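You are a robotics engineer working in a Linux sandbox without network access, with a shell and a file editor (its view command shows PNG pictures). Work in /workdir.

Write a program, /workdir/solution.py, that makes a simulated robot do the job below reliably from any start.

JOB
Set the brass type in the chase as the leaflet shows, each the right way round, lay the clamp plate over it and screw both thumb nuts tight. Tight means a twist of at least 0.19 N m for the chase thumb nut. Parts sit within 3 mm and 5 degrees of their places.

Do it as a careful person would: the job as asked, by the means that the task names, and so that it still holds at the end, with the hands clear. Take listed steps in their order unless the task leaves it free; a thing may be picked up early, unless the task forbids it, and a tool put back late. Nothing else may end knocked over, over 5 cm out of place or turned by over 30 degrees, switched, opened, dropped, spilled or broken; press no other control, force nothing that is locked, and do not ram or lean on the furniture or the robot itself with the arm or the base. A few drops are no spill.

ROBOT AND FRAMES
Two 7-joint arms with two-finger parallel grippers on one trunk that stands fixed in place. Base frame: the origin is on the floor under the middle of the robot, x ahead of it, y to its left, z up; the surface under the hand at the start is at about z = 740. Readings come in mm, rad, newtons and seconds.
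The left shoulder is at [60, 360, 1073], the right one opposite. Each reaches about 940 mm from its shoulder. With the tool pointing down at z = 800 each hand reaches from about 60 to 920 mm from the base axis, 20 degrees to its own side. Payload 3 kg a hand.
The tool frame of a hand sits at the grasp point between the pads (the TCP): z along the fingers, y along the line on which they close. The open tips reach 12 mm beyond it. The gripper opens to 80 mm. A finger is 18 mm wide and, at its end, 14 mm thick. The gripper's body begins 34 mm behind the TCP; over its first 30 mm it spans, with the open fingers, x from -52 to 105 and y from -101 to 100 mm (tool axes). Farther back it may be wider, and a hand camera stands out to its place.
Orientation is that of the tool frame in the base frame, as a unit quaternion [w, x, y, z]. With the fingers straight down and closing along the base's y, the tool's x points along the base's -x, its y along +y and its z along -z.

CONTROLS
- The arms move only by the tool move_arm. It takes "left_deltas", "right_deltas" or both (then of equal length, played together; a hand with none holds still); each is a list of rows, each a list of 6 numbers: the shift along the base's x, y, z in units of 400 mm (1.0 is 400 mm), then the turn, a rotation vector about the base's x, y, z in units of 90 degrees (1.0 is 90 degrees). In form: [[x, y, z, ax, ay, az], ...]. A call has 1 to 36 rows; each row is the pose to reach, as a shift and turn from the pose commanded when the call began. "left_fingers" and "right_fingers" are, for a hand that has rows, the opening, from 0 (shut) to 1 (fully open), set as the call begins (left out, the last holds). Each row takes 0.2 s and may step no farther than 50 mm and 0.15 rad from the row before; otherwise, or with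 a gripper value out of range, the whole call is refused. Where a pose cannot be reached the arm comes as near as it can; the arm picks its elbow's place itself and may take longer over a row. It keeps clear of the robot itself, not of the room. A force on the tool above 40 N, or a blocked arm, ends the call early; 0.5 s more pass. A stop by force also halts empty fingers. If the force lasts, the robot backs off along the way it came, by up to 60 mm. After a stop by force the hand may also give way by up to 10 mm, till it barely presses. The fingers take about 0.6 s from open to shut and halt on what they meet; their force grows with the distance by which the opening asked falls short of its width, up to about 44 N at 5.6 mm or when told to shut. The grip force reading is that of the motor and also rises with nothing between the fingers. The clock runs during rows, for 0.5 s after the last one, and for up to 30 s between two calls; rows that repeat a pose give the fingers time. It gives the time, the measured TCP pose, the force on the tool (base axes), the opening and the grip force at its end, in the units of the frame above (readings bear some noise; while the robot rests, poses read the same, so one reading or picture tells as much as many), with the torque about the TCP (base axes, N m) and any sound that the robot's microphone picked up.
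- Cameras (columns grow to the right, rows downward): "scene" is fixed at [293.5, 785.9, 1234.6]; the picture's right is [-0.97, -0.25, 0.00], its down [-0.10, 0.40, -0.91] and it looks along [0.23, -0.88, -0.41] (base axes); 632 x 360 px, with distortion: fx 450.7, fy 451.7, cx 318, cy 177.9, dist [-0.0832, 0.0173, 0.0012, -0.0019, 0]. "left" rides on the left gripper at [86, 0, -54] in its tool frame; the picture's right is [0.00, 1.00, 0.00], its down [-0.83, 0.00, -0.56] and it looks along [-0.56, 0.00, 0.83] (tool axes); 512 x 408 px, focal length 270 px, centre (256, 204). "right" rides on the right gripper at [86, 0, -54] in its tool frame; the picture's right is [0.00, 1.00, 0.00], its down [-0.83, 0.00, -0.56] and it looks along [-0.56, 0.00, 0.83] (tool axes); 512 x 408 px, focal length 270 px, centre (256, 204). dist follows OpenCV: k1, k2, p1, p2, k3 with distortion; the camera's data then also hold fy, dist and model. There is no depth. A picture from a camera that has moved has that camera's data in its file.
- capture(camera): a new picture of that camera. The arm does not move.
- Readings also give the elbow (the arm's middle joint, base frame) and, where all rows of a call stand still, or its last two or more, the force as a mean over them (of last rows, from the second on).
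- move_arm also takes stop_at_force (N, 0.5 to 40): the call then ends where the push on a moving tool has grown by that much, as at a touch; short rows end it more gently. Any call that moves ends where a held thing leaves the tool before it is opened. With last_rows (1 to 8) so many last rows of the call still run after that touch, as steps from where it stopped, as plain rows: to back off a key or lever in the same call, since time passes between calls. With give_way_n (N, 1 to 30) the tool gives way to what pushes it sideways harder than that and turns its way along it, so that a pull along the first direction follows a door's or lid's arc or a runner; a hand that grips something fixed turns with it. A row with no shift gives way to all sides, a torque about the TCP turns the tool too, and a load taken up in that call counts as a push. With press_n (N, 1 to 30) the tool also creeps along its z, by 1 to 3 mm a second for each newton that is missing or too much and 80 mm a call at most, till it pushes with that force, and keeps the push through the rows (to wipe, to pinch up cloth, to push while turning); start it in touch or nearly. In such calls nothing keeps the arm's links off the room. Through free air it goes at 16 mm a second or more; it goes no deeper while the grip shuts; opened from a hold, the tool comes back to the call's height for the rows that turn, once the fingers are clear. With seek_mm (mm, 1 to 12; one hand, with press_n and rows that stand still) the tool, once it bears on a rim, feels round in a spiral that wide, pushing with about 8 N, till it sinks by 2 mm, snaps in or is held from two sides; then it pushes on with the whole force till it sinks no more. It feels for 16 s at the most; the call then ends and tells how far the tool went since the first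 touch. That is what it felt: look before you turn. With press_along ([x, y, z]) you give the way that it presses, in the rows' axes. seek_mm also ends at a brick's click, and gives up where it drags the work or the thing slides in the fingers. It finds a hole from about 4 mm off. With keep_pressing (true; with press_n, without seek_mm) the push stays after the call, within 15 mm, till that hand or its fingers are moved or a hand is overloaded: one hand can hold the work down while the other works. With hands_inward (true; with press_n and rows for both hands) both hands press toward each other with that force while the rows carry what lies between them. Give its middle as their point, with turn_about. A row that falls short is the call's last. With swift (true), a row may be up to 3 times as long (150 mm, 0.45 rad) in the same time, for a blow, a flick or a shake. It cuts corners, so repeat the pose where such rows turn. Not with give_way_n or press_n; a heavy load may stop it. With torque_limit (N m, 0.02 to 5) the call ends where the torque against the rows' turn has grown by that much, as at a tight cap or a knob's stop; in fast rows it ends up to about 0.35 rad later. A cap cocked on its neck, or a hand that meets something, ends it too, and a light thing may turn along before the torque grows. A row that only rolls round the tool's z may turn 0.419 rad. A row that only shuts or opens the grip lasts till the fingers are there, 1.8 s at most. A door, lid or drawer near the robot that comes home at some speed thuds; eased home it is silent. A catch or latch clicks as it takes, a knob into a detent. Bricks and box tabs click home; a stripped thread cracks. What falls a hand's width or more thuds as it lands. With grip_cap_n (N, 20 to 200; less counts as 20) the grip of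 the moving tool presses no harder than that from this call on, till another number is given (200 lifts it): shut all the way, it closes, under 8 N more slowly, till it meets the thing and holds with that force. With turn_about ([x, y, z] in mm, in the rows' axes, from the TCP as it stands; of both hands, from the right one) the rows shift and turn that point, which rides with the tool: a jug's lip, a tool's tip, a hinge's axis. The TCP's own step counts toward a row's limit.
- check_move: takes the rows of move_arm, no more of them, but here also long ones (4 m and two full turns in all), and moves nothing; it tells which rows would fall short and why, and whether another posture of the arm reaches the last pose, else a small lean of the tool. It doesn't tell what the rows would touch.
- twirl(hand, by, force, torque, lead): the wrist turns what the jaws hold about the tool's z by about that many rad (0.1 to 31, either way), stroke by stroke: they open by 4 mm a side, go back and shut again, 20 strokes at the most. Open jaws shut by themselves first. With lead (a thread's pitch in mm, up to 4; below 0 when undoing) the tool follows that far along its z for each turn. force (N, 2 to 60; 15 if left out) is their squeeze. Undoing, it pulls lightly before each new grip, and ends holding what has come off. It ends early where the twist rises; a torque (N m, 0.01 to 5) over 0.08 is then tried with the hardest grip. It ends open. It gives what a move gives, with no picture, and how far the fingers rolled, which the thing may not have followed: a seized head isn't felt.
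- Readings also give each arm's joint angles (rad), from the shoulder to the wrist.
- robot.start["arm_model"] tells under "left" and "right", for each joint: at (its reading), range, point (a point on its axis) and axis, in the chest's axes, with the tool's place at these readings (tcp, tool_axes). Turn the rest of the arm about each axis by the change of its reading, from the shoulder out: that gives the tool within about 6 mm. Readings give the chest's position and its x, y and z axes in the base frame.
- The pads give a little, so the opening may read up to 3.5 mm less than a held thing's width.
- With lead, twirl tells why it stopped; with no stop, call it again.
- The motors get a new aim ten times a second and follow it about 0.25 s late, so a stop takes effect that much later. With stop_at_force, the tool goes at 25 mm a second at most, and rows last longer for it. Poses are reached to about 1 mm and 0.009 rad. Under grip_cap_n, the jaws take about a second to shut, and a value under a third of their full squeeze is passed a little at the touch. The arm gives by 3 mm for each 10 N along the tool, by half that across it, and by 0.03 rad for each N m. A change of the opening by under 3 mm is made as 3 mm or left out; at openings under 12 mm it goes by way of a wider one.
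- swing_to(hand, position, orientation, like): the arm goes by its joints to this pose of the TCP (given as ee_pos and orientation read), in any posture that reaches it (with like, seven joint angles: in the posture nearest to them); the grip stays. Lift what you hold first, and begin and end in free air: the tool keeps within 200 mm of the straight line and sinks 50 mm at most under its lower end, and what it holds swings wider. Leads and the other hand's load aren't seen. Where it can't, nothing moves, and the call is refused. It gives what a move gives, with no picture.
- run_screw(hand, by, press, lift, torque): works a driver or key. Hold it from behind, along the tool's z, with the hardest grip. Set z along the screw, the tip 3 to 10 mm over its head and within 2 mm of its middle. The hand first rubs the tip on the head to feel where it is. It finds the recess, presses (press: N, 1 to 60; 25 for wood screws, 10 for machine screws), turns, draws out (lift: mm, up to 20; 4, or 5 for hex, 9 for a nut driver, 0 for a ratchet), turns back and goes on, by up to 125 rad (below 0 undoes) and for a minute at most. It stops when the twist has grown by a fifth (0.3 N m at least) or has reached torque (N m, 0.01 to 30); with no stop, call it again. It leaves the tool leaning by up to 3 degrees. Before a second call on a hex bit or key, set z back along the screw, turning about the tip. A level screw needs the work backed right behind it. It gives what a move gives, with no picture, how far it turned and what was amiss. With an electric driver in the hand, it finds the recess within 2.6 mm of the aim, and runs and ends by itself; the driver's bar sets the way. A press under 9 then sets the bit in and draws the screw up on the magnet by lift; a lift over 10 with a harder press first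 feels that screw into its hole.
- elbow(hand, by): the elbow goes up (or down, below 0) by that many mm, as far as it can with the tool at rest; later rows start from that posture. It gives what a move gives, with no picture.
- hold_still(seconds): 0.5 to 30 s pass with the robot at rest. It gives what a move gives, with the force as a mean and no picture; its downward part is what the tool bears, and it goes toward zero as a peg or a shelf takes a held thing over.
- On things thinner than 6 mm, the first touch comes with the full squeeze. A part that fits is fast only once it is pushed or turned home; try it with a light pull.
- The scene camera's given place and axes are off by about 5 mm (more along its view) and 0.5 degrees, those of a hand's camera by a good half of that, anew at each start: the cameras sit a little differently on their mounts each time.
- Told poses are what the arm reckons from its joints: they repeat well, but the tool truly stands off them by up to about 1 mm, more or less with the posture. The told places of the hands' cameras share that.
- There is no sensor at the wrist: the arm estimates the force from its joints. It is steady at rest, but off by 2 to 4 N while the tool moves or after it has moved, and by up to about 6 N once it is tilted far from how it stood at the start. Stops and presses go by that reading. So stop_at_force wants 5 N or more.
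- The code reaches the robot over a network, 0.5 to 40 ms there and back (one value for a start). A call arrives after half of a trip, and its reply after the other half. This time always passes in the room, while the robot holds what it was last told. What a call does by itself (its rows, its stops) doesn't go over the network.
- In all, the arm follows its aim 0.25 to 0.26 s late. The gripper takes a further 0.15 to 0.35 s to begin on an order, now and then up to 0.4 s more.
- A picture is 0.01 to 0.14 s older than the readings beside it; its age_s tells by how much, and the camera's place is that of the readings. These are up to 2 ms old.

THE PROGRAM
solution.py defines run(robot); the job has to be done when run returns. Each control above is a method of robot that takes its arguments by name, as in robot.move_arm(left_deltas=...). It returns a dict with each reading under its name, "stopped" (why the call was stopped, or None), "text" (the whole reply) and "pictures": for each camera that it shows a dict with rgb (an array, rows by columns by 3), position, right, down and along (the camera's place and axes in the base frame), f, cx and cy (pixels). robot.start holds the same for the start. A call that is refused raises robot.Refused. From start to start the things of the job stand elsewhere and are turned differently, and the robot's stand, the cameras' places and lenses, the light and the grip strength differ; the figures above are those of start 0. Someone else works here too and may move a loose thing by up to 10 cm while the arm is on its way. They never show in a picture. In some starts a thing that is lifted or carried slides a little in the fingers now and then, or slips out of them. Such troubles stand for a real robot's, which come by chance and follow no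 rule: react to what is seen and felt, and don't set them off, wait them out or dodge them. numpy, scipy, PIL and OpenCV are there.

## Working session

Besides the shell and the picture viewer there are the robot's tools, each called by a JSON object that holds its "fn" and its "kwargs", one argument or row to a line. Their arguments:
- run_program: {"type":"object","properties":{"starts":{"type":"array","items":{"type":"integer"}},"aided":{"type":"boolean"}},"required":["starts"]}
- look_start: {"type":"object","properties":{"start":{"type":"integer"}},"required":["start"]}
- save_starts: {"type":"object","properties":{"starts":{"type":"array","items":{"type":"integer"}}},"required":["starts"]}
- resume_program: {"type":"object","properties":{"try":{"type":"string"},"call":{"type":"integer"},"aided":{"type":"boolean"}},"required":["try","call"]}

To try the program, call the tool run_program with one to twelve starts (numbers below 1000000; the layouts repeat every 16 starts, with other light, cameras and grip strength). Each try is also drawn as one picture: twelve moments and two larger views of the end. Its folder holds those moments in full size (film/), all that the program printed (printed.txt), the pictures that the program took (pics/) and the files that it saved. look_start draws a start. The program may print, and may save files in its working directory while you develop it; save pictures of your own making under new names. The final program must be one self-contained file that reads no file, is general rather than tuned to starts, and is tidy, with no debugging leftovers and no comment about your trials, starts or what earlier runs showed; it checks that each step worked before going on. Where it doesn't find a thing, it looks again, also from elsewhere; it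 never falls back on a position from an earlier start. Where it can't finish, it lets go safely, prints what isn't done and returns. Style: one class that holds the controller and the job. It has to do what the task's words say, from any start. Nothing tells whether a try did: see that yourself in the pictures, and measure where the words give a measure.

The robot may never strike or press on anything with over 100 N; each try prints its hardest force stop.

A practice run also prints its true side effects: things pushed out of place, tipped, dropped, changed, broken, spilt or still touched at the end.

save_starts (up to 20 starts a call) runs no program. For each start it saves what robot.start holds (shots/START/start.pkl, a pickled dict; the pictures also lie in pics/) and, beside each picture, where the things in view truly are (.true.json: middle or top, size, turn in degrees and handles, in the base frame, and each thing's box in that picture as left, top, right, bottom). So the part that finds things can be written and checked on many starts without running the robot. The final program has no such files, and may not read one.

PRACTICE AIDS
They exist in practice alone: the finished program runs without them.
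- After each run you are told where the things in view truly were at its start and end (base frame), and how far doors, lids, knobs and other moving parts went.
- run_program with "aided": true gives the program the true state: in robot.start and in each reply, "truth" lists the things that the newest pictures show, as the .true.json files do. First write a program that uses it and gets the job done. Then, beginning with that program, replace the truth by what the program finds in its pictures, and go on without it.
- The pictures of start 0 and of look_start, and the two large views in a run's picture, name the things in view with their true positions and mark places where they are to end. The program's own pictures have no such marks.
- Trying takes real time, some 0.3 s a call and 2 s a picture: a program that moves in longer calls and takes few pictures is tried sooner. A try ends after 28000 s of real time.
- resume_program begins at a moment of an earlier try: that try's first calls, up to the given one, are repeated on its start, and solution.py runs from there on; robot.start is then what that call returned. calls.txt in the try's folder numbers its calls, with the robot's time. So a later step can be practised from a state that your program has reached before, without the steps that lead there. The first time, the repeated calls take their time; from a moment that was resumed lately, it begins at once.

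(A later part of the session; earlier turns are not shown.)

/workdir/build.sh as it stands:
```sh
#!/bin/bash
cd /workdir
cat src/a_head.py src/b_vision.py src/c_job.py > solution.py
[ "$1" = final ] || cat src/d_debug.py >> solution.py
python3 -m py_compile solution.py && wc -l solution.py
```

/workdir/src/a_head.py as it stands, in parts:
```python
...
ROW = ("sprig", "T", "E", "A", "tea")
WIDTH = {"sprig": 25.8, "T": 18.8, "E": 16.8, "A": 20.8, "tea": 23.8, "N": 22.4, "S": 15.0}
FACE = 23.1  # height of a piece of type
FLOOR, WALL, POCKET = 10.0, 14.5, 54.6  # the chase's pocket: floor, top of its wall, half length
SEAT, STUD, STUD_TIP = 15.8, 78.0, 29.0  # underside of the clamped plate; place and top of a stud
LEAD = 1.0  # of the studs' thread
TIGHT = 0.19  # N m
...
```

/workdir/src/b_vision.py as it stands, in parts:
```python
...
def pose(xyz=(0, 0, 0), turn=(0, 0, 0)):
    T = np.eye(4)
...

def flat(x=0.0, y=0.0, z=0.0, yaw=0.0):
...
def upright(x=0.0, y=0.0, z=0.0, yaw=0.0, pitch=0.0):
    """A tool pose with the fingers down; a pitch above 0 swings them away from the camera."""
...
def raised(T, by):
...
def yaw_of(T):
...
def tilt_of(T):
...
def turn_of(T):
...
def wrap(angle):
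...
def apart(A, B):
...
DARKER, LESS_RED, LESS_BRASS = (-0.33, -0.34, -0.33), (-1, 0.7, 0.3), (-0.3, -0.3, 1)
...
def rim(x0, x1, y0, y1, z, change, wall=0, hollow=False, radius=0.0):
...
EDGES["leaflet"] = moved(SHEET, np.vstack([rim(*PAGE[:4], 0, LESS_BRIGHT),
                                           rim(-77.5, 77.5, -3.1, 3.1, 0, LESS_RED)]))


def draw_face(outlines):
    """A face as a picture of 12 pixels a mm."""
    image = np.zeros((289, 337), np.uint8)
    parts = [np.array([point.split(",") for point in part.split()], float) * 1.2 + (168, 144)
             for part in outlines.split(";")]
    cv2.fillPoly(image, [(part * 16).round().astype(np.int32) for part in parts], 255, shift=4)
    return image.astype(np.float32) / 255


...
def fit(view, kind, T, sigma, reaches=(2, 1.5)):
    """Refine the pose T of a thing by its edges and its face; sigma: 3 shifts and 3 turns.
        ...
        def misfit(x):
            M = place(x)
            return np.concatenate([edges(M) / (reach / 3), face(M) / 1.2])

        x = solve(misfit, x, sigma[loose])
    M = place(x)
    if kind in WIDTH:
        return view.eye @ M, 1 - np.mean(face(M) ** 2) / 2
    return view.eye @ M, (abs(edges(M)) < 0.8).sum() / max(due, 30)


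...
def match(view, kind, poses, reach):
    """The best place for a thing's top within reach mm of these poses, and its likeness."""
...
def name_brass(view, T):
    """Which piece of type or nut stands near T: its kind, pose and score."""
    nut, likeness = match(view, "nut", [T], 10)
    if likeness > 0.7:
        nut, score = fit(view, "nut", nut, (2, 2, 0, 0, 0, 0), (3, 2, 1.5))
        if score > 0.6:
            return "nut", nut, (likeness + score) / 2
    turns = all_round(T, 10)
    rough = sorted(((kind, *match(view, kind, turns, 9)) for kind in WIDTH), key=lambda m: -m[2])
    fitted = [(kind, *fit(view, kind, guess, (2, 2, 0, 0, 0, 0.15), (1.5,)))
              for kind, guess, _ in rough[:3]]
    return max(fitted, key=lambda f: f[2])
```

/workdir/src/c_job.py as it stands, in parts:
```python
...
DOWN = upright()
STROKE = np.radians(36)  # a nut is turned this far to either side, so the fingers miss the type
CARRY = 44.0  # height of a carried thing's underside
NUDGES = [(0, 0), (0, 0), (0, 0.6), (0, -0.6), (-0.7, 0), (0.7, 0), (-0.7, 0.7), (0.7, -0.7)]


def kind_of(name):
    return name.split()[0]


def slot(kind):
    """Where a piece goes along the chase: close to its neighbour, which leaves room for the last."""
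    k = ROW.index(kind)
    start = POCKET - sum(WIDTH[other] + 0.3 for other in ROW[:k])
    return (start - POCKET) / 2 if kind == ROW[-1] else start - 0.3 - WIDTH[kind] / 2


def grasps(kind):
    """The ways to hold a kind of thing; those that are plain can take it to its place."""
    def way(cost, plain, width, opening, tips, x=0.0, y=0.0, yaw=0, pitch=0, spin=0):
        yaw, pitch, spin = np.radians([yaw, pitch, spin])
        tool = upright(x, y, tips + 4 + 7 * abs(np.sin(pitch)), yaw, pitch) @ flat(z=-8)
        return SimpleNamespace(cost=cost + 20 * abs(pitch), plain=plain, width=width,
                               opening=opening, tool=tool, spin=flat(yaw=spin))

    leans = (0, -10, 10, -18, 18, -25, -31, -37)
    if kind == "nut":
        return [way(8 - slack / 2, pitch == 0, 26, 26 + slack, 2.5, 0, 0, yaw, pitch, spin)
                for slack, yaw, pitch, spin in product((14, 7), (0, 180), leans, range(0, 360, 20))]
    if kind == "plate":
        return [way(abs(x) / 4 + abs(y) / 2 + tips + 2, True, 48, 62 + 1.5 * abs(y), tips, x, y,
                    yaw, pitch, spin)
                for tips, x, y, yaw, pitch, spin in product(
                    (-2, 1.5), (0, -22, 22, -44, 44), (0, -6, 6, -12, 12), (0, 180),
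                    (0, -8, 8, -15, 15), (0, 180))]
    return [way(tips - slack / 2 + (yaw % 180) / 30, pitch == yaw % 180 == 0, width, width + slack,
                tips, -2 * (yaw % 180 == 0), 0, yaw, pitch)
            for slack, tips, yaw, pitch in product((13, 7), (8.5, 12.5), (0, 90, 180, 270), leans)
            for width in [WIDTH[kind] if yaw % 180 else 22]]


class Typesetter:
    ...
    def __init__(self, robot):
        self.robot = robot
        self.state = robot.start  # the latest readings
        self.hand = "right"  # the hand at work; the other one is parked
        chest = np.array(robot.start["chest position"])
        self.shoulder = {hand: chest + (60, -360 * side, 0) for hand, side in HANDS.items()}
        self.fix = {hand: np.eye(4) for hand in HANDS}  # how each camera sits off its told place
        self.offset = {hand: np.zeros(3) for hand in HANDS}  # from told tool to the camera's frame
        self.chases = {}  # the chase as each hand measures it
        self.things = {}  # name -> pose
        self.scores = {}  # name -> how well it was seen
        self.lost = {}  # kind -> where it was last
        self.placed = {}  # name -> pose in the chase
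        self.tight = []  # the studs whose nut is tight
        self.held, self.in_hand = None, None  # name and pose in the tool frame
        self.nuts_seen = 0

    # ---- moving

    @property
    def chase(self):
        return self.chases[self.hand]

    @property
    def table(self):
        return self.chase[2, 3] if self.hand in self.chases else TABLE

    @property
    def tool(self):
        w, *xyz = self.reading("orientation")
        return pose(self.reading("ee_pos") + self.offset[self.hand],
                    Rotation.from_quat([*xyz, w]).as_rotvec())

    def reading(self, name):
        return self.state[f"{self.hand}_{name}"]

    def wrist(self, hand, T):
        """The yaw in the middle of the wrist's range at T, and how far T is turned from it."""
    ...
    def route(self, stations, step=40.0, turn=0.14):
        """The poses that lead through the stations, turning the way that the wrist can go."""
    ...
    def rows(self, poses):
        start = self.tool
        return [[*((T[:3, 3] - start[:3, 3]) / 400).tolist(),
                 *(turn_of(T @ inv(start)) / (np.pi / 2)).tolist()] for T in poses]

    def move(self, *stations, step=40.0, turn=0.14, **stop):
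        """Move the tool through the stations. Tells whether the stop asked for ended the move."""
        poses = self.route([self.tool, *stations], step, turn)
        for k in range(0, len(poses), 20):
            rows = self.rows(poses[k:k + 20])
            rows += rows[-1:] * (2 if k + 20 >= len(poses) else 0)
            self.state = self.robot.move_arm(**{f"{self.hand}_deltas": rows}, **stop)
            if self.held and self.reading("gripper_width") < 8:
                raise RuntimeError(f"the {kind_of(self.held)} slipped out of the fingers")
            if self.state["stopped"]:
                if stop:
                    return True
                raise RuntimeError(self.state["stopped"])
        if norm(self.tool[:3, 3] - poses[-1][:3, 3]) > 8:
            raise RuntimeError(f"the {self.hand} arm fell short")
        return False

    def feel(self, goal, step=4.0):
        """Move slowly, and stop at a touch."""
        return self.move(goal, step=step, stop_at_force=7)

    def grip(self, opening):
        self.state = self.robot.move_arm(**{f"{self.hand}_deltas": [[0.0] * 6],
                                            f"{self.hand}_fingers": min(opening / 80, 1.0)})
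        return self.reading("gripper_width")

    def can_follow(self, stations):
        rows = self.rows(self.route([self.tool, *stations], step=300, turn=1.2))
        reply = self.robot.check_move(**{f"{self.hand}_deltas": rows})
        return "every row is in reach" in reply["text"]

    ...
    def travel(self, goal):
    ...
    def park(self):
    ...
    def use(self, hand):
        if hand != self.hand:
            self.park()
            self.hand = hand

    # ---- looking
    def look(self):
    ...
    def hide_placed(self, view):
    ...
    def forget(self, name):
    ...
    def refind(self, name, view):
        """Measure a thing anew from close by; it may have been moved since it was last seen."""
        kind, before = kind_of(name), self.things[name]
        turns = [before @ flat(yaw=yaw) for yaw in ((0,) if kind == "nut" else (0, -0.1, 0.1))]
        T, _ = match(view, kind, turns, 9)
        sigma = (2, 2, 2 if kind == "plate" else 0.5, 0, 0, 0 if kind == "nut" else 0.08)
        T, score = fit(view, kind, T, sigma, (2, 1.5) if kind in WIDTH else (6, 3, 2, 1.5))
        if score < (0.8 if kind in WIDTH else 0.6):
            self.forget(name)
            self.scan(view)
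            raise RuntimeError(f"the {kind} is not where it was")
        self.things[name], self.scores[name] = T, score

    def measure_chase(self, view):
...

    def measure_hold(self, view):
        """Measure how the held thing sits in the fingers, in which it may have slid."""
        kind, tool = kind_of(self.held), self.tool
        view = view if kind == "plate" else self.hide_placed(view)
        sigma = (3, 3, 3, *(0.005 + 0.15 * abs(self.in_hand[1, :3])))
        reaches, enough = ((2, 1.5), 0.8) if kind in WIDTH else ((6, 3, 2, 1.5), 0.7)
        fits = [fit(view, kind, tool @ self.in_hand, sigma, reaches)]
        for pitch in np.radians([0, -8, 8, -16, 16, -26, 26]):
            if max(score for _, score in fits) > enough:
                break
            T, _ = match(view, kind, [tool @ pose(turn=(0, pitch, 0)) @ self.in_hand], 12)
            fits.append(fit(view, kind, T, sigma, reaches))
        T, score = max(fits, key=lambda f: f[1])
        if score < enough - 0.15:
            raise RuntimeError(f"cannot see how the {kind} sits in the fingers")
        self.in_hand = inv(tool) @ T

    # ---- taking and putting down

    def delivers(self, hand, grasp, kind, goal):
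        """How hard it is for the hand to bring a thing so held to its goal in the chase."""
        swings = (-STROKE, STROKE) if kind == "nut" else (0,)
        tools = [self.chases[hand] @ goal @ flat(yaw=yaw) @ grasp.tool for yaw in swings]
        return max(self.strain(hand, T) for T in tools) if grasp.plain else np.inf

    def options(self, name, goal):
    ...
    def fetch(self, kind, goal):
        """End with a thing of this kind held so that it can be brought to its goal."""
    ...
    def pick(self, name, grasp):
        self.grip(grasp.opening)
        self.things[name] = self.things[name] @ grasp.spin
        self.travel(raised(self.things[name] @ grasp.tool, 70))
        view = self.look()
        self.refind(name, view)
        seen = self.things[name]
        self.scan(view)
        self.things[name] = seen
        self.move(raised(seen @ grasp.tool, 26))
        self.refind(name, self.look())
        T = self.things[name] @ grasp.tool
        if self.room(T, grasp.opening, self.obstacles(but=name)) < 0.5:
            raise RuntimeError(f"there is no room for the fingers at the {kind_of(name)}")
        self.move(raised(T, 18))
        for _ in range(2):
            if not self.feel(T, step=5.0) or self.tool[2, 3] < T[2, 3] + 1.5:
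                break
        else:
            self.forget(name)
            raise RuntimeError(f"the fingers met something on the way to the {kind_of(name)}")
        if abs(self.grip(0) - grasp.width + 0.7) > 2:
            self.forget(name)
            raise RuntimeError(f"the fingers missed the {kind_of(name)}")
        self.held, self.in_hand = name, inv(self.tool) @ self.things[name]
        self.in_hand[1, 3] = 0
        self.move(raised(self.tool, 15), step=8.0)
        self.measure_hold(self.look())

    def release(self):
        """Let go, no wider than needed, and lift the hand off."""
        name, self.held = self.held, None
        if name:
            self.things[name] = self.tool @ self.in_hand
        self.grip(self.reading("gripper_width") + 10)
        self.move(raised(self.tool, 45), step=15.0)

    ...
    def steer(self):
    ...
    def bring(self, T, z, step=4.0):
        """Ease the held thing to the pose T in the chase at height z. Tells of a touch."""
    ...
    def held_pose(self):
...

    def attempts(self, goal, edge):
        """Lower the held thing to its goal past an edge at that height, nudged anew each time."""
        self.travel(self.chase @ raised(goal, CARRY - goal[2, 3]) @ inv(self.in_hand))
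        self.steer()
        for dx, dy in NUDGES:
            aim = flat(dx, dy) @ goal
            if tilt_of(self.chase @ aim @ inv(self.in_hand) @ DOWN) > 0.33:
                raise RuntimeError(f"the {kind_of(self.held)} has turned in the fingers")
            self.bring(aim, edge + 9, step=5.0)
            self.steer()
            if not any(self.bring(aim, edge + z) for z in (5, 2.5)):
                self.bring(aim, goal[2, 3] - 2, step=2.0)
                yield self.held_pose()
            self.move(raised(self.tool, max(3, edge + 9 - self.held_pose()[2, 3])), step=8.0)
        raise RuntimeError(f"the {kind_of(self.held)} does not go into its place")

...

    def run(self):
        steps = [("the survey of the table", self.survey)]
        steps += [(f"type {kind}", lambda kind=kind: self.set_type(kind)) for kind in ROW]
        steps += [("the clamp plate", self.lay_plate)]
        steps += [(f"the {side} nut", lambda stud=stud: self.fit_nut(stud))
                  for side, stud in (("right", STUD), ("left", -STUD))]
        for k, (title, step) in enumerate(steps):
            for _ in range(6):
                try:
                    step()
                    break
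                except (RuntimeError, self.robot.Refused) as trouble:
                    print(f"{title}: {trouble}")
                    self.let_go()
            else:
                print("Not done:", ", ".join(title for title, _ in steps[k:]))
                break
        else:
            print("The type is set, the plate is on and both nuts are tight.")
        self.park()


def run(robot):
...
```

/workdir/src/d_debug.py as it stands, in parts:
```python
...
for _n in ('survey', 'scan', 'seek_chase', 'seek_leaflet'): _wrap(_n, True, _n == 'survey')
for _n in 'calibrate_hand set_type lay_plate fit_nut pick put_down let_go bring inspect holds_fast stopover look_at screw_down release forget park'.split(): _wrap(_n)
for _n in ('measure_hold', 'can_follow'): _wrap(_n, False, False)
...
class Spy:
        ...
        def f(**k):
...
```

View /workdir/runs/014_start1/film.png

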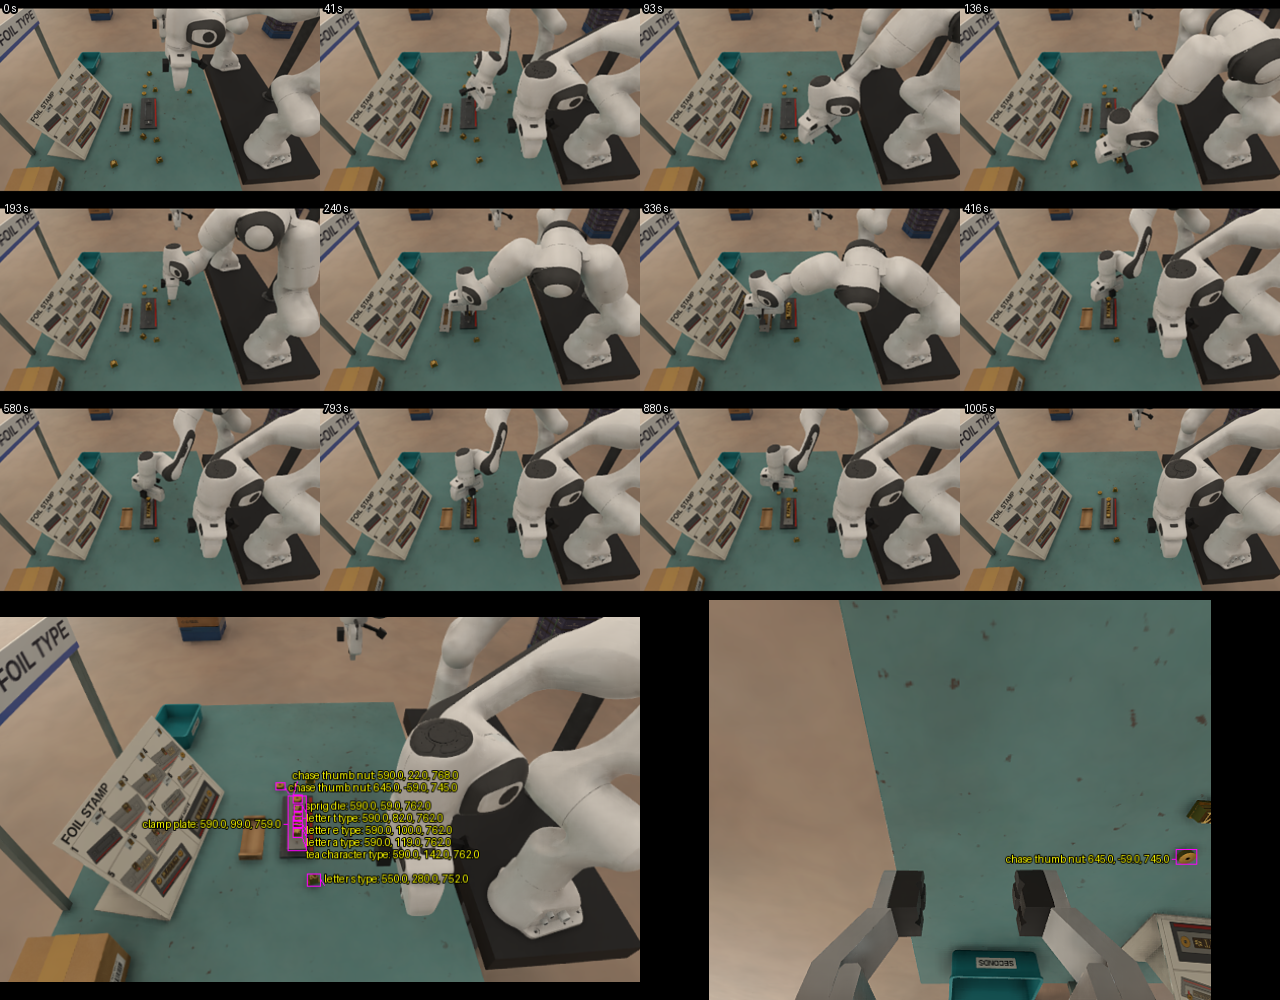

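```bash
cd /workdir; python3 - <<'EOF'
p='src/b_vision.py'; s=open(p).read()
s=s.replace('''    return view.eye @ M, (abs(edges(M)) < 0.8).sum() / max(due, 30)''','''    return view.eye @ M, (abs(edges(M)) < (1.4 if kind == "nut" else 0.8)).sum() / max(due, 30)''')
s=s.replace('''fit(view, "nut", nut, (2, 2, 0, 0, 0, 0), (3, 2, 1.5))
        if score > 0.6:''','''fit(view, "nut", nut, (2, 2, 0, 0, 0, 0), (3, 2))
        if score > 0.75:''')
open(p,'w').write(s)

p='src/c_job.py'; s=open(p).read()
def rep(a,b,cnt=1):
    global s
    assert s.count(a)>=1,a
    s=s.replace(a,b)
def between(a,b,new):
    global s
    i=s.index(a); j=s.index(b,i); s=s[:i]+new+s[j:]
between('NUDGES =','def kind_of','''NUDGES = [(0, 0), (0, 0.5), (0, -0.5), (0.8, 0), (-0.8, 0), (0.6, 0.9), (0.6, -0.9), (1.5, 0), (-1.5, 0)]


''')
between('def slot(','def grasps','''def slot(kind):
    """Where a piece goes in the chase, so that the row stands in the middle of the pocket."""
    widths, k = [WIDTH[other] + 0.15 for other in ROW], ROW.index(kind)
    return flat((sum(widths[k + 1:]) - sum(widths[:k])) / 2, 0, FLOOR)


''')
rep('''        self.chases = {}''','''        self.lag = np.eye(4)  # from the measured pose of the tool to the commanded one
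        self.chases = {}''')
rep('''    def reading(self, name):''','''    @property
    def commanded(self):
        return self.tool @ self.lag

    def reading(self, name):''')
rep('''        start = self.tool
        return [[''','''        start = self.commanded
        return [[''')
between('    def move(self','    def feel(','''    def move(self, *stations, step=40.0, turn=0.14, **stop):
        """Move the tool through the stations. Tells whether the stop asked for ended the move."""
        poses = self.route([self.commanded, *stations], step, turn)
        for k in range(0, len(poses), 20):
            rows = self.rows(poses[k:k + 20])
            rows += rows[-1:] * (2 if k + 20 >= len(poses) else 0)
            self.state = self.robot.move_arm(**{f"{self.hand}_deltas": rows}, **stop)
            self.reckon(poses[k:k + 20][-1])
            if self.held and self.reading("gripper_width") < 8:
                raise RuntimeError(f"the {kind_of(self.held)} slipped out of the fingers")
            if self.state["stopped"]:
                if stop:
                    return True
                raise RuntimeError(self.state["stopped"])
        if norm(self.tool[:3, 3] - poses[-1][:3, 3]) > 8:
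            raise RuntimeError(f"the {self.hand} arm fell short")
        return False

    def reckon(self, goal):
        """The joints move in small steps, so a miss is only half made up for by the next move."""
        miss = inv(self.tool) @ goal
        shift, turn = miss[:3, 3], turn_of(miss)
        arrived = norm(shift) < 4 and not self.state["stopped"]
        self.lag = pose(shift * (0.5, 0.5, 1) * arrived, turn * (norm(turn) < 0.011))

    def lift(self, by, step=8.0):
        self.move(raised(self.commanded, by), step=step)

''')
rep('''self.route([self.tool, *stations], step=300''','''self.route([self.commanded, *stations], step=300''')
rep('''            self.park()
            self.hand = hand
''','''            self.park()
            self.hand, self.lag = hand, np.eye(4)
''')
rep('''(2, 1.5) if kind in WIDTH else (6, 3, 2, 1.5))
        if score < (0.8 if kind in WIDTH else 0.6):''','''REACHES[kind])
        if score < (0.8 if kind in WIDTH else 0.7):''')
between('    def measure_hold(','    # ---- taking','''    def measure_hold(self, view):
        """Measure how the held thing sits in the fingers, in which it may have slid."""
        kind, tool = kind_of(self.held), self.tool
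        view = view if kind == "plate" else self.hide_placed(view)
        before = tool @ self.in_hand
        sigma = (3, 3, 3, *(0.005 + 0.15 * abs(self.in_hand[1, :3])))
        fits = [fit(view, kind, before, sigma, REACHES[kind])]
        for pitch in np.radians([0, -8, 8, -16, 16, -26, 26]):
            if max(score for _, score in fits) > 0.78:
                break
            T, _ = match(view, kind, [tool @ pose(turn=(0, pitch, 0)) @ self.in_hand], 12)
            fits.append(fit(view, kind, T, sigma, REACHES[kind]))
        T, score = max(fits, key=lambda f: f[1])
        if score < 0.62:
            raise RuntimeError(f"cannot see how the {kind} sits in the fingers")
        change = inv(before) @ T
        if kind != "plate" and abs(change[2, 3]) < 1.5 and tilt_of(change) < 0.04:
            # One picture tells height and tilt less well than the grip did.
            T, _ = fit(view, kind, before, (2, 2, 0, 0, 0, sigma[5]), REACHES[kind])
        self.in_hand = inv(tool) @ T

''')
rep('''        self.move(raised(self.tool, 15), step=8.0)
''','''        self.lift(15)
''')
rep('''self.move(raised(self.tool, 45), step=15.0)''','''self.lift(45, step=15.0)''')
between('    def attempts(','    def run(self)','''    def attempts(self, goal, edge, sidestep=0.0):
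        """Lower the held thing to its goal past an edge at that height, nudged anew each time.

        It comes down by sidestep short of its goal, and is moved there just above the edge.
        """
        self.travel(self.chase @ flat(-sidestep, 0, CARRY - goal[2, 3]) @ goal @ inv(self.in_hand))
        self.steer()
        for dx, dy in NUDGES:
            aim = flat(-dx * np.copysign(1, goal[0, 3]), dy) @ goal
            if tilt_of(self.chase @ aim @ inv(self.in_hand) @ DOWN) > 0.33:
                raise RuntimeError(f"the {kind_of(self.held)} has turned in the fingers")
            touched = self.bring(flat(-sidestep) @ aim, edge + 9, step=5.0)
            self.steer()
            if not (touched or any(self.bring(aim, edge + z) for z in (5, 2.5))):
                self.bring(aim, goal[2, 3] - 2, step=2.0)
                yield self.held_pose()
            self.lift(max(3, edge + 9 - self.held_pose()[2, 3]))
        raise RuntimeError(f"the {kind_of(self.held)} does not go into its place")

    def inspect(self, name, view, goal):
        """Tell whether a thing lies at its goal in the chase, and note it as placed."""
        kind = kind_of(name)
        self.placed[name], self.things[name] = goal, self.chase @ goal
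        self.measure_chase(view)
        T = self.chase @ goal
        if kind == "plate":
            T, score = fit(view, kind, T, (2, 2, 3, 0.03, 0.03, 0.03), REACHES[kind])
        else:
            T, _ = match(view, kind, [T], 4)
            T, score = fit(view, kind, T, (2, 2, 0, 0, 0, 0.05 * (kind != "nut")), REACHES[kind])
        off = inv(self.chase @ goal) @ T
        self.things[name], self.placed[name] = T, inv(self.chase) @ T
        return score > 0.7 and norm(off[:3, 3]) < 2.5 and norm(turn_of(off)) < 0.06

    def set_type(self, kind):
        self.fetch(kind, slot(kind))
        for T in self.attempts(slot(kind), FLOOR + 5.5, sidestep=2.5 * (kind != ROW[0])):
            if T[2, 3] < FLOOR + 2.2:
                break
        self.release()
        if not self.inspect(kind, self.look(), slot(kind)):
            self.forget(kind)
            raise RuntimeError(f"the {kind} does not sit in its place")

    def lay_plate(self):
        sides = [self.placed[kind][1, 3] for kind in ROW]
        goal = flat(0, np.clip((max(sides) + min(sides)) / 2, -0.3, 0.3), SEAT)
        self.fetch("plate", goal)
        for T in self.attempts(goal, FLOOR + FACE):
            if T[2, 3] < SEAT + 3.5:
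                break
        self.release()
        if not self.inspect("plate", self.look(), goal):
            self.forget("plate")
            raise RuntimeError("the plate does not lie flat on the chase")

    def fit_nut(self, stud):
        started = [name for name, T in self.placed.items() if apart(T, flat(stud)) < 8]
        name = started[0] if started else self.start_nut(stud)
        self.screw_down(name)
        self.release()
        if not self.inspect(name, self.look(), flat(stud, 0, SEAT + 6)):
            raise RuntimeError("the nut is not down on the plate")

    def start_nut(self, stud):
        """Set a nut on the stud and turn it till the thread has taken. Gives its name."""
        goal = flat(stud, 0, STUD_TIP - 1)
        name = self.fetch("nut", goal)
        for T in self.attempts(goal @ flat(yaw=STROKE), STUD_TIP):
            self.move(self.chase @ T @ flat(z=-0.7, yaw=-2 * STROKE) @ inv(self.in_hand))
            if self.holds_fast():
                break
        self.placed[name] = flat(*self.held_pose()[:3, 3])
        self.things[name], self.held = self.chase @ goal, None
        return name

    def holds_fast(self):
        """A light pull shows whether the thread has taken."""
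        before = self.tool[2, 3]
        self.lift(3.5, step=2.0)
        risen = self.tool[2, 3] - before
        self.lift(-2.8, step=2.0)
        return risen < 1.6

    def screw_down(self, name):
        """Turn the nut stroke by stroke, and in small steps once it bears, till it is tight."""
        nut = self.placed[name]
        grasp = min((upright(z=14.5, yaw=yaw) for yaw in (0, np.pi)),
                    key=lambda T: abs(self.wrist(self.hand, self.chase @ nut @ T)[1]))
        bearing, twists = False, []
        for _ in range(60):
            self.grip(35)
            start = self.chase @ nut @ flat(yaw=STROKE) @ grasp
            if norm(start[:3, 3] - self.tool[:3, 3]) > 8:
                self.travel(raised(start, 20))
            self.move(start)
            if abs(self.grip(0) - 25) > 2:
                self.forget(name)
                raise RuntimeError("the nut is no longer on its stud")
            left = 2 * STROKE
            while left > 0.05:
                start, by = self.commanded, min(left, 0.07) if bearing else left
                stopped = self.move(start @ flat(z=LEAD * by / (2 * np.pi), yaw=by), turn=0.1,
                                    **({} if bearing else {"torque_limit": 0.3}))
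                turned = wrap(yaw_of(start) - yaw_of(self.tool)) if stopped else by
                left -= turned
                nut[2, 3] = max(nut[2, 3] - LEAD * turned / (2 * np.pi), SEAT + 6)
                bearing = bearing or stopped
                twists.append(self.reading("wrist_torque")[2])
                if sum(twist > 1.7 * TIGHT for twist in twists) >= 3:
                    return
            bearing = bearing and max(twists[-18:]) > TIGHT
        raise RuntimeError("the nut does not get tight")

''')
rep('''        self.tight = []  # the studs whose nut is tight
''','')
open(p,'w').write(s)
p='src/b_vision.py'; s=open(p).read()
rep('''def draw_face(''','''REACHES = {**dict.fromkeys(WIDTH, (2, 1.5)), "nut": (5, 3, 2), "plate": (6, 3, 2, 1.5)}  # pixels


def draw_face(''')
s=s.replace('''rim(-77.5, 77.5, -3.1, 3.1, 0, LESS_RED)]))


REACHES''','''rim(-77.5, 77.5, -3.1, 3.1, 0, LESS_RED)]))
REACHES''')
open(p,'w').write(s)
EOF
sed -i 's/holds_fast stopover look_at/holds_fast start_nut stopover look_at/' src/d_debug.py; ./build.sh
```

```text
1244 solution.py
```

{"fn": "run_program", "kwargs": {
  "starts": [0,1,2,3,4,5],
  "aided": true
}}

```text
start 0: the program ran to its end; ended at 753 s after 490 calls; force stops 0; side effects: none; picture: runs/016_start0/film.png
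truly, at the start (base frame, mm): sprig die middle [535.0, -47.0, 752.0], turned 94.0 degrees; letter t type middle [629.0, 252.0, 752.0], turned -142.0 degrees; letter e type middle [452.0, -150.0, 752.0], turned -65.0 degrees; letter a type middle [556.0, 36.0, 752.0], turned -107.0 degrees; tea character type middle [731.0, 218.0, 752.0], turned 114.0 degrees; clamp plate middle [760.0, -10.0, 761.0], turned -90.0 degrees; chase thumb nut middle [746.0, -208.0, 745.0], turned 60.0 degrees; chase thumb nut middle [749.0, -289.0, 745.0], turned 138.0 degrees; letter n type middle [600.0, -230.0, 752.0], turned -94.0 degrees; letter s type middle [600.0, 130.0, 752.0], turned -76.0 degrees; type chase middle [640.0, -50.0, 754.0], turned -90.0 degrees; leaflet middle [930.0, -171.0, 873.0], turned -95.0 degrees
truly, at the end (base frame, mm): sprig die middle [514.0, -73.0, 753.0], turned 76.0 degrees; letter t type middle [629.0, 252.0, 752.0], turned -142.0 degrees; letter e type middle [452.0, -150.0, 752.0], turned -65.0 degrees; tea character type middle [731.0, 218.0, 752.0], turned 114.0 degrees; clamp plate middle [760.0, -10.0, 761.0], turned -90.0 degrees; chase thumb nut middle [746.0, -208.0, 745.0], turned 60.0 degrees; letter n type middle [600.0, -230.0, 752.0], turned -94.0 degrees
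type sprig: the sprig slipped out of the fingers
type sprig: the sprig was not found
type sprig: the sprig was not found
type sprig: the sprig was not found
type sprig: the sprig was not found
type sprig: the sprig was not found
Not done: type sprig, type T, type E, type A, type tea, the clamp plate, the right nut, the left nut

start 1: the program ran to its end; ended at 1252 s after 761 calls; force stops 0; side effects: none; picture: runs/016_start1/film.png
truly, at the start (base frame, mm): sprig die middle [587.0, -245.0, 752.0], turned -54.0 degrees; letter t type middle [540.0, 386.0, 752.0], turned -71.0 degrees; letter e type middle [338.0, -56.0, 752.0], turned 95.0 degrees; letter a type middle [616.0, 259.0, 752.0], turned 53.0 degrees; tea character type middle [744.0, 397.0, 752.0], turned 116.0 degrees; clamp plate middle [710.0, 140.0, 761.0], turned -90.0 degrees; chase thumb nut middle [619.0, -52.0, 745.0], turned 160.0 degrees; chase thumb nut middle [616.0, -117.0, 745.0], turned -127.0 degrees; letter n type middle [550.0, -80.0, 752.0], turned -94.0 degrees; letter s type middle [550.0, 280.0, 752.0], turned -76.0 degrees; type chase middle [590.0, 100.0, 754.0], turned -90.0 degrees
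truly, at the end (base frame, mm): sprig die middle [590.0, 58.0, 762.0], turned -90.0 degrees; letter t type middle [590.0, 81.0, 762.0], turned -90.0 degrees; letter e type middle [590.0, 99.0, 762.0], turned -90.0 degrees; letter a type middle [590.0, 118.0, 762.0], turned -90.0 degrees; tea character type middle [590.0, 140.0, 762.0], turned -90.0 degrees; clamp plate middle [590.0, 98.0, 759.0], turned -90.0 degrees; chase thumb nut middle [589.0, 21.0, 768.0], turned 159.0 degrees; chase thumb nut middle [590.0, 177.0, 768.0], turned 103.0 degrees; letter s type middle [550.0, 280.0, 752.0], turned -76.0 degrees
the right nut: the nut does not go into its place
The type is set, the plate is on and both nuts are tight.

start 2: the program ran to its end; ended at 932 s after 638 calls; force stops 0; side effects: none; picture: runs/016_start2/film.png
truly, at the start (base frame, mm): sprig die middle [501.0, 111.0, 752.0], turned 163.0 degrees; letter t type middle [415.0, 164.0, 752.0], turned 104.0 degrees; letter e type middle [446.0, -140.0, 752.0], turned -99.0 degrees; letter a type middle [671.0, 210.0, 752.0], turned -150.0 degrees; tea character type middle [587.0, 358.0, 752.0], turned -34.0 degrees; clamp plate middle [710.0, 40.0, 761.0], turned -90.0 degrees; chase thumb nut middle [651.0, -157.0, 745.0], turned 82.0 degrees; chase thumb nut middle [697.0, -233.0, 745.0], turned -80.0 degrees; letter s type middle [550.0, 180.0, 752.0], turned -76.0 degrees; letter n type middle [550.0, -180.0, 752.0], turned -94.0 degrees; type chase middle [590.0, 0.0, 754.0], turned -90.0 degrees
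truly, at the end (base frame, mm): sprig die middle [590.0, -42.0, 762.0], turned -90.0 degrees; letter t type middle [590.0, -19.0, 762.0], turned -90.0 degrees; letter e type middle [590.0, -1.0, 762.0], turned -90.0 degrees; letter a type middle [590.0, 18.0, 762.0], turned -90.0 degrees; tea character type middle [590.0, 40.0, 762.0], turned -90.0 degrees; clamp plate middle [710.0, 40.0, 761.0], turned -90.0 degrees; chase thumb nut middle [651.0, -157.0, 745.0], turned 82.0 degrees; chase thumb nut middle [697.0, -233.0, 745.0], turned -80.0 degrees; letter n type middle [550.0, -180.0, 752.0], turned -94.0 degrees; letter s type middle [550.0, 180.0, 752.0], turned -76.0 degrees
the clamp plate: the plate was not found
the clamp plate: the plate was not found
the clamp plate: the plate was not found
the clamp plate: the plate was not found
the clamp plate: the plate was not found
the clamp plate: the plate was not found
Not done: the clamp plate, the right nut, the left nut

start 3: the program ran to its end; ended at 1069 s after 711 calls; force stops 0; side effects: none; picture: runs/016_start3/film.png
truly, at the start (base frame, mm): sprig die middle [764.0, -101.0, 752.0], turned -56.0 degrees; letter t type middle [627.0, 433.0, 752.0], turned -156.0 degrees; letter e type middle [515.0, -55.0, 752.0], turned -26.0 degrees; letter a type middle [752.0, 331.0, 752.0], turned -68.0 degrees; tea character type middle [640.0, 369.0, 752.0], turned -178.0 degrees; clamp plate middle [760.0, 140.0, 761.0], turned -90.0 degrees; chase thumb nut middle [737.0, 22.0, 745.0], turned 92.0 degrees; chase thumb nut middle [552.0, -107.0, 745.0], turned 163.0 degrees; letter s type middle [600.0, 280.0, 752.0], turned -76.0 degrees; letter n type middle [600.0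, -80.0, 752.0], turned -94.0 degrees; type chase middle [640.0, 100.0, 754.0], turned -90.0 degrees; leaflet middle [916.0, 145.0, 873.0], turned -95.0 degrees
truly, at the end (base frame, mm): sprig die middle [640.0, 59.0, 762.0], turned -90.0 degrees; letter t type middle [640.0, 81.0, 762.0], turned -90.0 degrees; letter e type middle [640.0, 99.0, 762.0], turned -90.0 degrees; letter a type middle [640.0, 118.0, 762.0], turned -90.0 degrees; tea character type middle [640.0, 141.0, 762.0], turned -90.0 degrees; clamp plate middle [760.0, 140.0, 761.0], turned -90.0 degrees; chase thumb nut middle [737.0, 22.0, 745.0], turned 92.0 degrees; chase thumb nut middle [552.0, -107.0, 745.0], turned 163.0 degrees; letter s type middle [600.0, 280.0, 752.0], turned -76.0 degrees
type sprig: the sprig slipped out of the fingers
type T: the T is not where it was
the clamp plate: the plate was not found
the clamp plate: the plate was not found
the clamp plate: the plate was not found
the clamp plate: the plate was not found
the clamp plate: the plate was not found
the clamp plate: the plate was not found
Not done: the clamp plate, the right nut, the left nut

start 4: the program ran to its end; ended at 985 s after 668 calls; force stops 0; side effects: none; picture: runs/016_start4/film.png
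truly, at the start (base frame, mm): sprig die middle [520.0, 110.0, 752.0], turned -118.0 degrees; letter t type middle [652.0, 452.0, 752.0], turned -104.0 degrees; letter e type middle [439.0, -28.0, 752.0], turned 152.0 degrees; letter a type middle [695.0, 318.0, 752.0], turned -76.0 degrees; tea character type middle [683.0, 391.0, 752.0], turned -1.0 degrees; clamp plate middle [760.0, 140.0, 761.0], turned -90.0 degrees; chase thumb nut middle [753.0, 12.0, 745.0], turned 22.0 degrees; chase thumb nut middle [708.0, -143.0, 745.0], turned 94.0 degrees; letter n type middle [600.0, -80.0, 752.0], turned -94.0 degrees; letter s type middle [600.0, 280.0, 752.0], turned -76.0 degrees; type chase middle [640.0, 100.0, 754.0], turned -90.0 degrees
truly, at the end (base frame, mm): sprig die middle [640.0, 59.0, 762.0], turned -90.0 degrees; letter t type middle [640.0, 82.0, 762.0], turned -90.0 degrees; letter e type middle [640.0, 100.0, 762.0], turned -90.0 degrees; letter a type middle [640.0, 119.0, 762.0], turned -90.0 degrees; tea character type middle [640.0, 141.0, 762.0], turned -90.0 degrees; clamp plate middle [760.0, 140.0, 761.0], turned -90.0 degrees; chase thumb nut middle [753.0, 12.0, 745.0], turned 22.0 degrees; chase thumb nut middle [708.0, -143.0, 745.0], turned 94.0 degrees; letter s type middle [600.0, 280.0, 752.0], turned -76.0 degrees
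type sprig: the sprig is not where it was
the clamp plate: the plate was not found
the clamp plate: the plate was not found
the clamp plate: the plate was not found
the clamp plate: the plate was not found
the clamp plate: the plate was not found
the clamp plate: the plate was not found
Not done: the clamp plate, the right nut, the left nut

start 5: the program ran to its end; ended at 695 s after 494 calls; force stops 0; side effects: none; picture: runs/016_start5/film.png
truly, at the start (base frame, mm): sprig die middle [783.0, -159.0, 752.0], turned 15.0 degrees; letter t type middle [512.0, 333.0, 752.0], turned 8.0 degrees; letter e type middle [486.0, -116.0, 752.0], turned -14.0 degrees; letter a type middle [780.0, 281.0, 752.0], turned 160.0 degrees; tea character type middle [671.0, 456.0, 752.0], turned 24.0 degrees; clamp plate middle [810.0, 140.0, 761.0], turned -90.0 degrees; chase thumb nut middle [868.0, 20.0, 745.0], turned -129.0 degrees; chase thumb nut middle [638.0, -239.0, 745.0], turned -35.0 degrees; letter n type middle [650.0, -80.0, 752.0], turned -94.0 degrees; letter s type middle [650.0, 280.0, 752.0], turned -76.0 degrees; type chase middle [690.0, 100.0, 754.0], turned -90.0 degrees
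truly, at the end (base frame, mm): letter e type middle [486.0, -116.0, 752.0], turned -14.0 degrees; letter a type middle [780.0, 281.0, 752.0], turned 160.0 degrees; tea character type middle [671.0, 456.0, 752.0], turned 24.0 degrees; clamp plate middle [810.0, 140.0, 761.0], turned -90.0 degrees; chase thumb nut middle [868.0, 20.0, 745.0], turned -129.0 degrees; chase thumb nut middle [638.0, -239.0, 745.0], turned -35.0 degrees; letter s type middle [650.0, 280.0, 752.0], turned -76.0 degrees
type sprig: found no grip that takes the sprig to its place
type T: the T slipped out of the fingers
type T: the T slipped out of the fingers
type T: the T was not found
type T: the T was not found
type T: the T was not found
type T: the T was not found
Not done: type T, type E, type A, type tea, the clamp plate, the right nut, the left nut
```

```bash
cd /workdir; for s in 0 3 5; do echo "== $s"; grep -n -B14 -A6 "slipped" runs/016_start$s/log.txt | cut -c1-210 | head -70; done
```

```text
== 0
39-      in_hand [-2.4, 0.1, 20.39] [-2.34, -0.09, 20.4, -0.17, -179.84, 0.01] w 21.80
40-   c68 move_arm stopped in row 6 (right hand): the force on the tool changed by as much as was asked; the commanded pose now lies on the row's line, as far along as the tool got (stopped in row 6 (right hand
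41-[116 c68 right] release
42-   check: right hand would fall short: row 3, 4, 5, 6 (row 3: joint 7 at its end (1 is at the shoulder); short by 1.0 mm and 0.838 rad; another posture of the arm reaches the last pose)
43-      -> can_follow False
44-[119 c71 right] park
45-   c73 elbow None () (right hand out of reach, approached as far as the arm can: row 1)
46-[123 c74 left] pick sprig {cost=2.00 plain=True width=22 opening=35 tool=[-2.0, 0.0, 20.5, 0.0, 180.0, 0.0] spin=[0.0, 0.0, 0.0, 0.0, 0.0, 0.0]}
47-      fit view22 sprig 0.9473888 d [-0.17, -0.28, 0.25, 0.0, -0.0, 0.01] at [531.33, -60.28, 741.11, 0.0, -0.0, 0.01]
48-      fit view23 sprig 0.9397912 d [0.16, -0.08, -0.37, 0.0, 0.0, -0.05] at [531.49, -60.36, 740.74, 0.0, -0.0, -0.04]
49-      fit view24 sprig 0.9532688 d [0.17, 0.0, -0.04, 0.04, -0.64, 0.16] at [531.42, -60.89, 755.35, 0.04, -0.64, 0.12]
50-      fit view24 sprig 0.950457 d [-0.08, -0.04, 0.0, 0.0, 0.0, 0.2] at [531.17, -60.93, 755.38, 0.0, -0.0, 0.16]
51-      in_hand [-1.98, 0.1, 21.01] [-1.98, -0.04, 21.01, 0.79, 180.0, -0.18] w 21.80
52-   c85 move_arm stopped in row 4 (left hand): the held thing left the tool; the commanded pose is now the measured one (stopped in row 4 (left hand): the held thing left the tool; the commanded pose is now t
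53:   !! set_type RuntimeError('the sprig slipped out of the fingers')
54-[137 c85 left] let_go
55-[137 c85 left] release
56-[140 c87 left] forget sprig
57-[140 c87 left] set_type sprig
58-[140 c87 left] look_at [550.84, -65.85, 740.44] 260
59-[143 c90 left] look_at [550.84, -65.85, 740.44] 170
== 3
24-       T [625.9, 433.51, 739.42, -0.0, -0.0, -156.21] 0.97065353
25-[69 c50 left] set_type sprig
26-[69 c50 left] park
27-   c53 elbow None () (left hand out of reach, approached as far as the arm can: row 1)
28-[93 c53 right] stopover sprig {hand=right grasp={cost=5.00 plain=False width=25.80 opening=38.80 tool=[-0.0, -0.0, 20.5, -127.28, 127.28, 0.0] spin=[0.0, 0.0, 0.0, 0.0, 0.0, 0.0]} direct=False tool=[764.41, 
29-      -> stopover [740.0, -60.0, 739.79, -0.0, -0.0, -90.0]
30-[93 c54 right] pick sprig {cost=5.00 plain=False width=25.80 opening=38.80 tool=[-0.0, -0.0, 20.5, -127.28, 127.28, 0.0] spin=[0.0, 0.0, 0.0, 0.0, 0.0, 0.0]}
31-      fit view18 sprig 0.9528213 d [-0.27, -0.16, 0.34, 0.0, 0.0, 0.49] at [763.09, -99.52, 739.76, 0.0, -0.0, -55.55]
32-      fit view19 sprig 0.94535005 d [-0.09, -0.3, -0.01, 0.0, -0.0, -0.06] at [762.79, -99.62, 739.75, 0.0, -0.0, -55.61]
33-      fit view20 sprig 0.9062333 d [-0.11, 0.55, -0.08, 0.77, 0.05, -0.05] at [763.32, -98.97, 754.97, 0.73, -0.33, -55.66]
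34-      fit view20 sprig 0.9037649 d [-0.08, 0.16, -0.0, -0.0, 0.0, -0.11] at [763.01, -99.22, 755.05, 0.0, -0.0, -55.73]
35-      in_hand [0.21, 0.09, 20.34] [0.09, 0.08, 20.34, -127.4, 126.79, 0.39] w 25.60
36-[105 c64 right] put_down [740.0, -60.0, 739.79, -0.0, -0.0, -90.0]
37-   c65 move_arm stopped in row 7 (right hand): the held thing left the tool; the commanded pose is now the measured one (stopped in row 7 (right hand): the held thing left the tool; the commanded pose is now
38:   !! put_down RuntimeError('the sprig slipped out of the fingers')
39:   !! set_type RuntimeError('the sprig slipped out of the fingers')
40-[107 c65 right] let_go
41-[107 c65 right] release
42-[110 c67 right] forget sprig
43-[110 c67 right] set_type sprig
44-[110 c67 right] look_at [740.96, -59.8, 739.79] 260
45-   check: right hand would fall short: row 5, 6 (row 5: joint 7 at its end (1 is at the shoulder); short by 1.0 mm and 0.489 rad; another posture of the arm reaches the last pose)
== 5
119-[180 c137 right] inspect sprig view34 [40.4, 0.0, 10.0, 0.0, 0.0, 0.0]
120-      fit view34 chase 0.96 d [-0.08, 0.16, 0.14, 0.0, -0.0, -0.05] at [690.94, 100.22, 741.65, -0.0, -0.0, -90.03]
121-      fit view34 sprig 0.9351245 d [-0.27, 0.31, 0.0, 0.0, 0.0, -0.43] at [691.23, 60.1, 751.65, -0.0, 0.0, -90.46]
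122-      -> True [40.13, 0.31, 10.0, 0.0, 0.0, -0.43]
123-[180 c137 right] set_type T
124-[180 c137 right] park
125-   c139 elbow None () (right hand out of reach, approached as far as the arm can: row 1)
126-[185 c140 left] pick T {cost=2.00 plain=True width=22 opening=35 tool=[-2.0, 0.0, 20.5, 0.0, 180.0, 0.0] spin=[0.0, 0.0, 0.0, 0.0, 0.0, 0.0]}
127-      fit view35 T 0.94130516 d [-0.46, -0.16, 0.32, 0.0, 0.0, -0.47] at [511.33, 332.77, 740.64, 0.0, 0.0, 7.88]
128-      fit view36 T 0.936763 d [-0.15, 0.2, -0.03, -0.0, -0.0, -0.2] at [511.15, 332.95, 740.61, -0.0, -0.0, 7.68]
129-      fit view37 T 0.92507213 d [0.59, -0.08, -0.49, -0.05, -0.47, 0.09] at [511.27, 333.05, 755.29, 0.1, -0.47, 7.77]
130-      fit view37 T 0.9226924 d [-0.32, 0.0, -0.0, 0.0, -0.0, 0.02] at [510.36, 333.01, 755.78, 0.11, -0.0, 7.7]
131-      in_hand [-0.93, 0.03, 20.32] [-1.01, 0.0, 20.32, 0.03, 179.76, -0.16] w 21.80
132-   c151 move_arm stopped in row 6 (left hand): the held thing left the tool; the commanded pose is now the measured one (stopped in row 6 (left hand): the held thing left the tool; the commanded pose is now
133:   !! set_type RuntimeError('the T slipped out of the fingers')
134-[198 c151 left] let_go
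135-[198 c151 left] release
136-[200 c153 left] forget T
137-[200 c153 left] set_type T
138-[200 c153 left] look_at [574.21, 245.34, 740.32] 260
139-[203 c157 left] pick T {cost=2.00 plain=True width=22 opening=35 tool=[-2.0, 0.0, 20.5, 0.0, 180.0, 0.0] spin=[0.0, 0.0, 0.0, 0.0, 0.0, 0.0]}
140-      fit view39 T 0.9331215 d [0.31, 0.2, -0.14, 0.0, 0.0, -0.58] at [548.16, 282.34, 740.18, -0.0, 0.0, -13.64]
141-      fit view40 T 0.93939173 d [0.15, -0.06, -0.14, -0.0, -0.0, 0.23] at [548.3, 282.25, 740.04, -0.0, -0.0, -13.41]
142-      fit view41 T 0.9352386 d [-0.67, -0.16, 0.55, -0.13, -0.28, -0.06] at [547.85, 282.21, 755.86, -0.16, -0.27, -13.47]
143-      fit view41 T 0.92289346 d [0.06, -0.13, -0.0, -0.0, 0.0, 0.11] at [548.57, 282.07, 755.31, -0.0, 0.0, -13.29]
144-      in_hand [-1.83, 0.09, 20.6] [-1.88, -0.13, 20.6, 0.05, 179.87, 0.16] w 21.80
145-   c168 move_arm stopped in row 8 (left hand): the held thing left the tool; the commanded pose is now the measured one (stopped in row 8 (left hand): the held thing left the tool; the commanded pose is now
146:   !! set_type RuntimeError('the T slipped out of the fingers')
147-[216 c168 left] let_go
148-[216 c168 left] release
149-[219 c170 left] forget T
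150-[219 c170 left] set_type T
151-[219 c170 left] look_at [641.47, 151.92, 740.32] 260
152-[223 c173 left] look_at [641.47, 151.92, 740.32] 170
```

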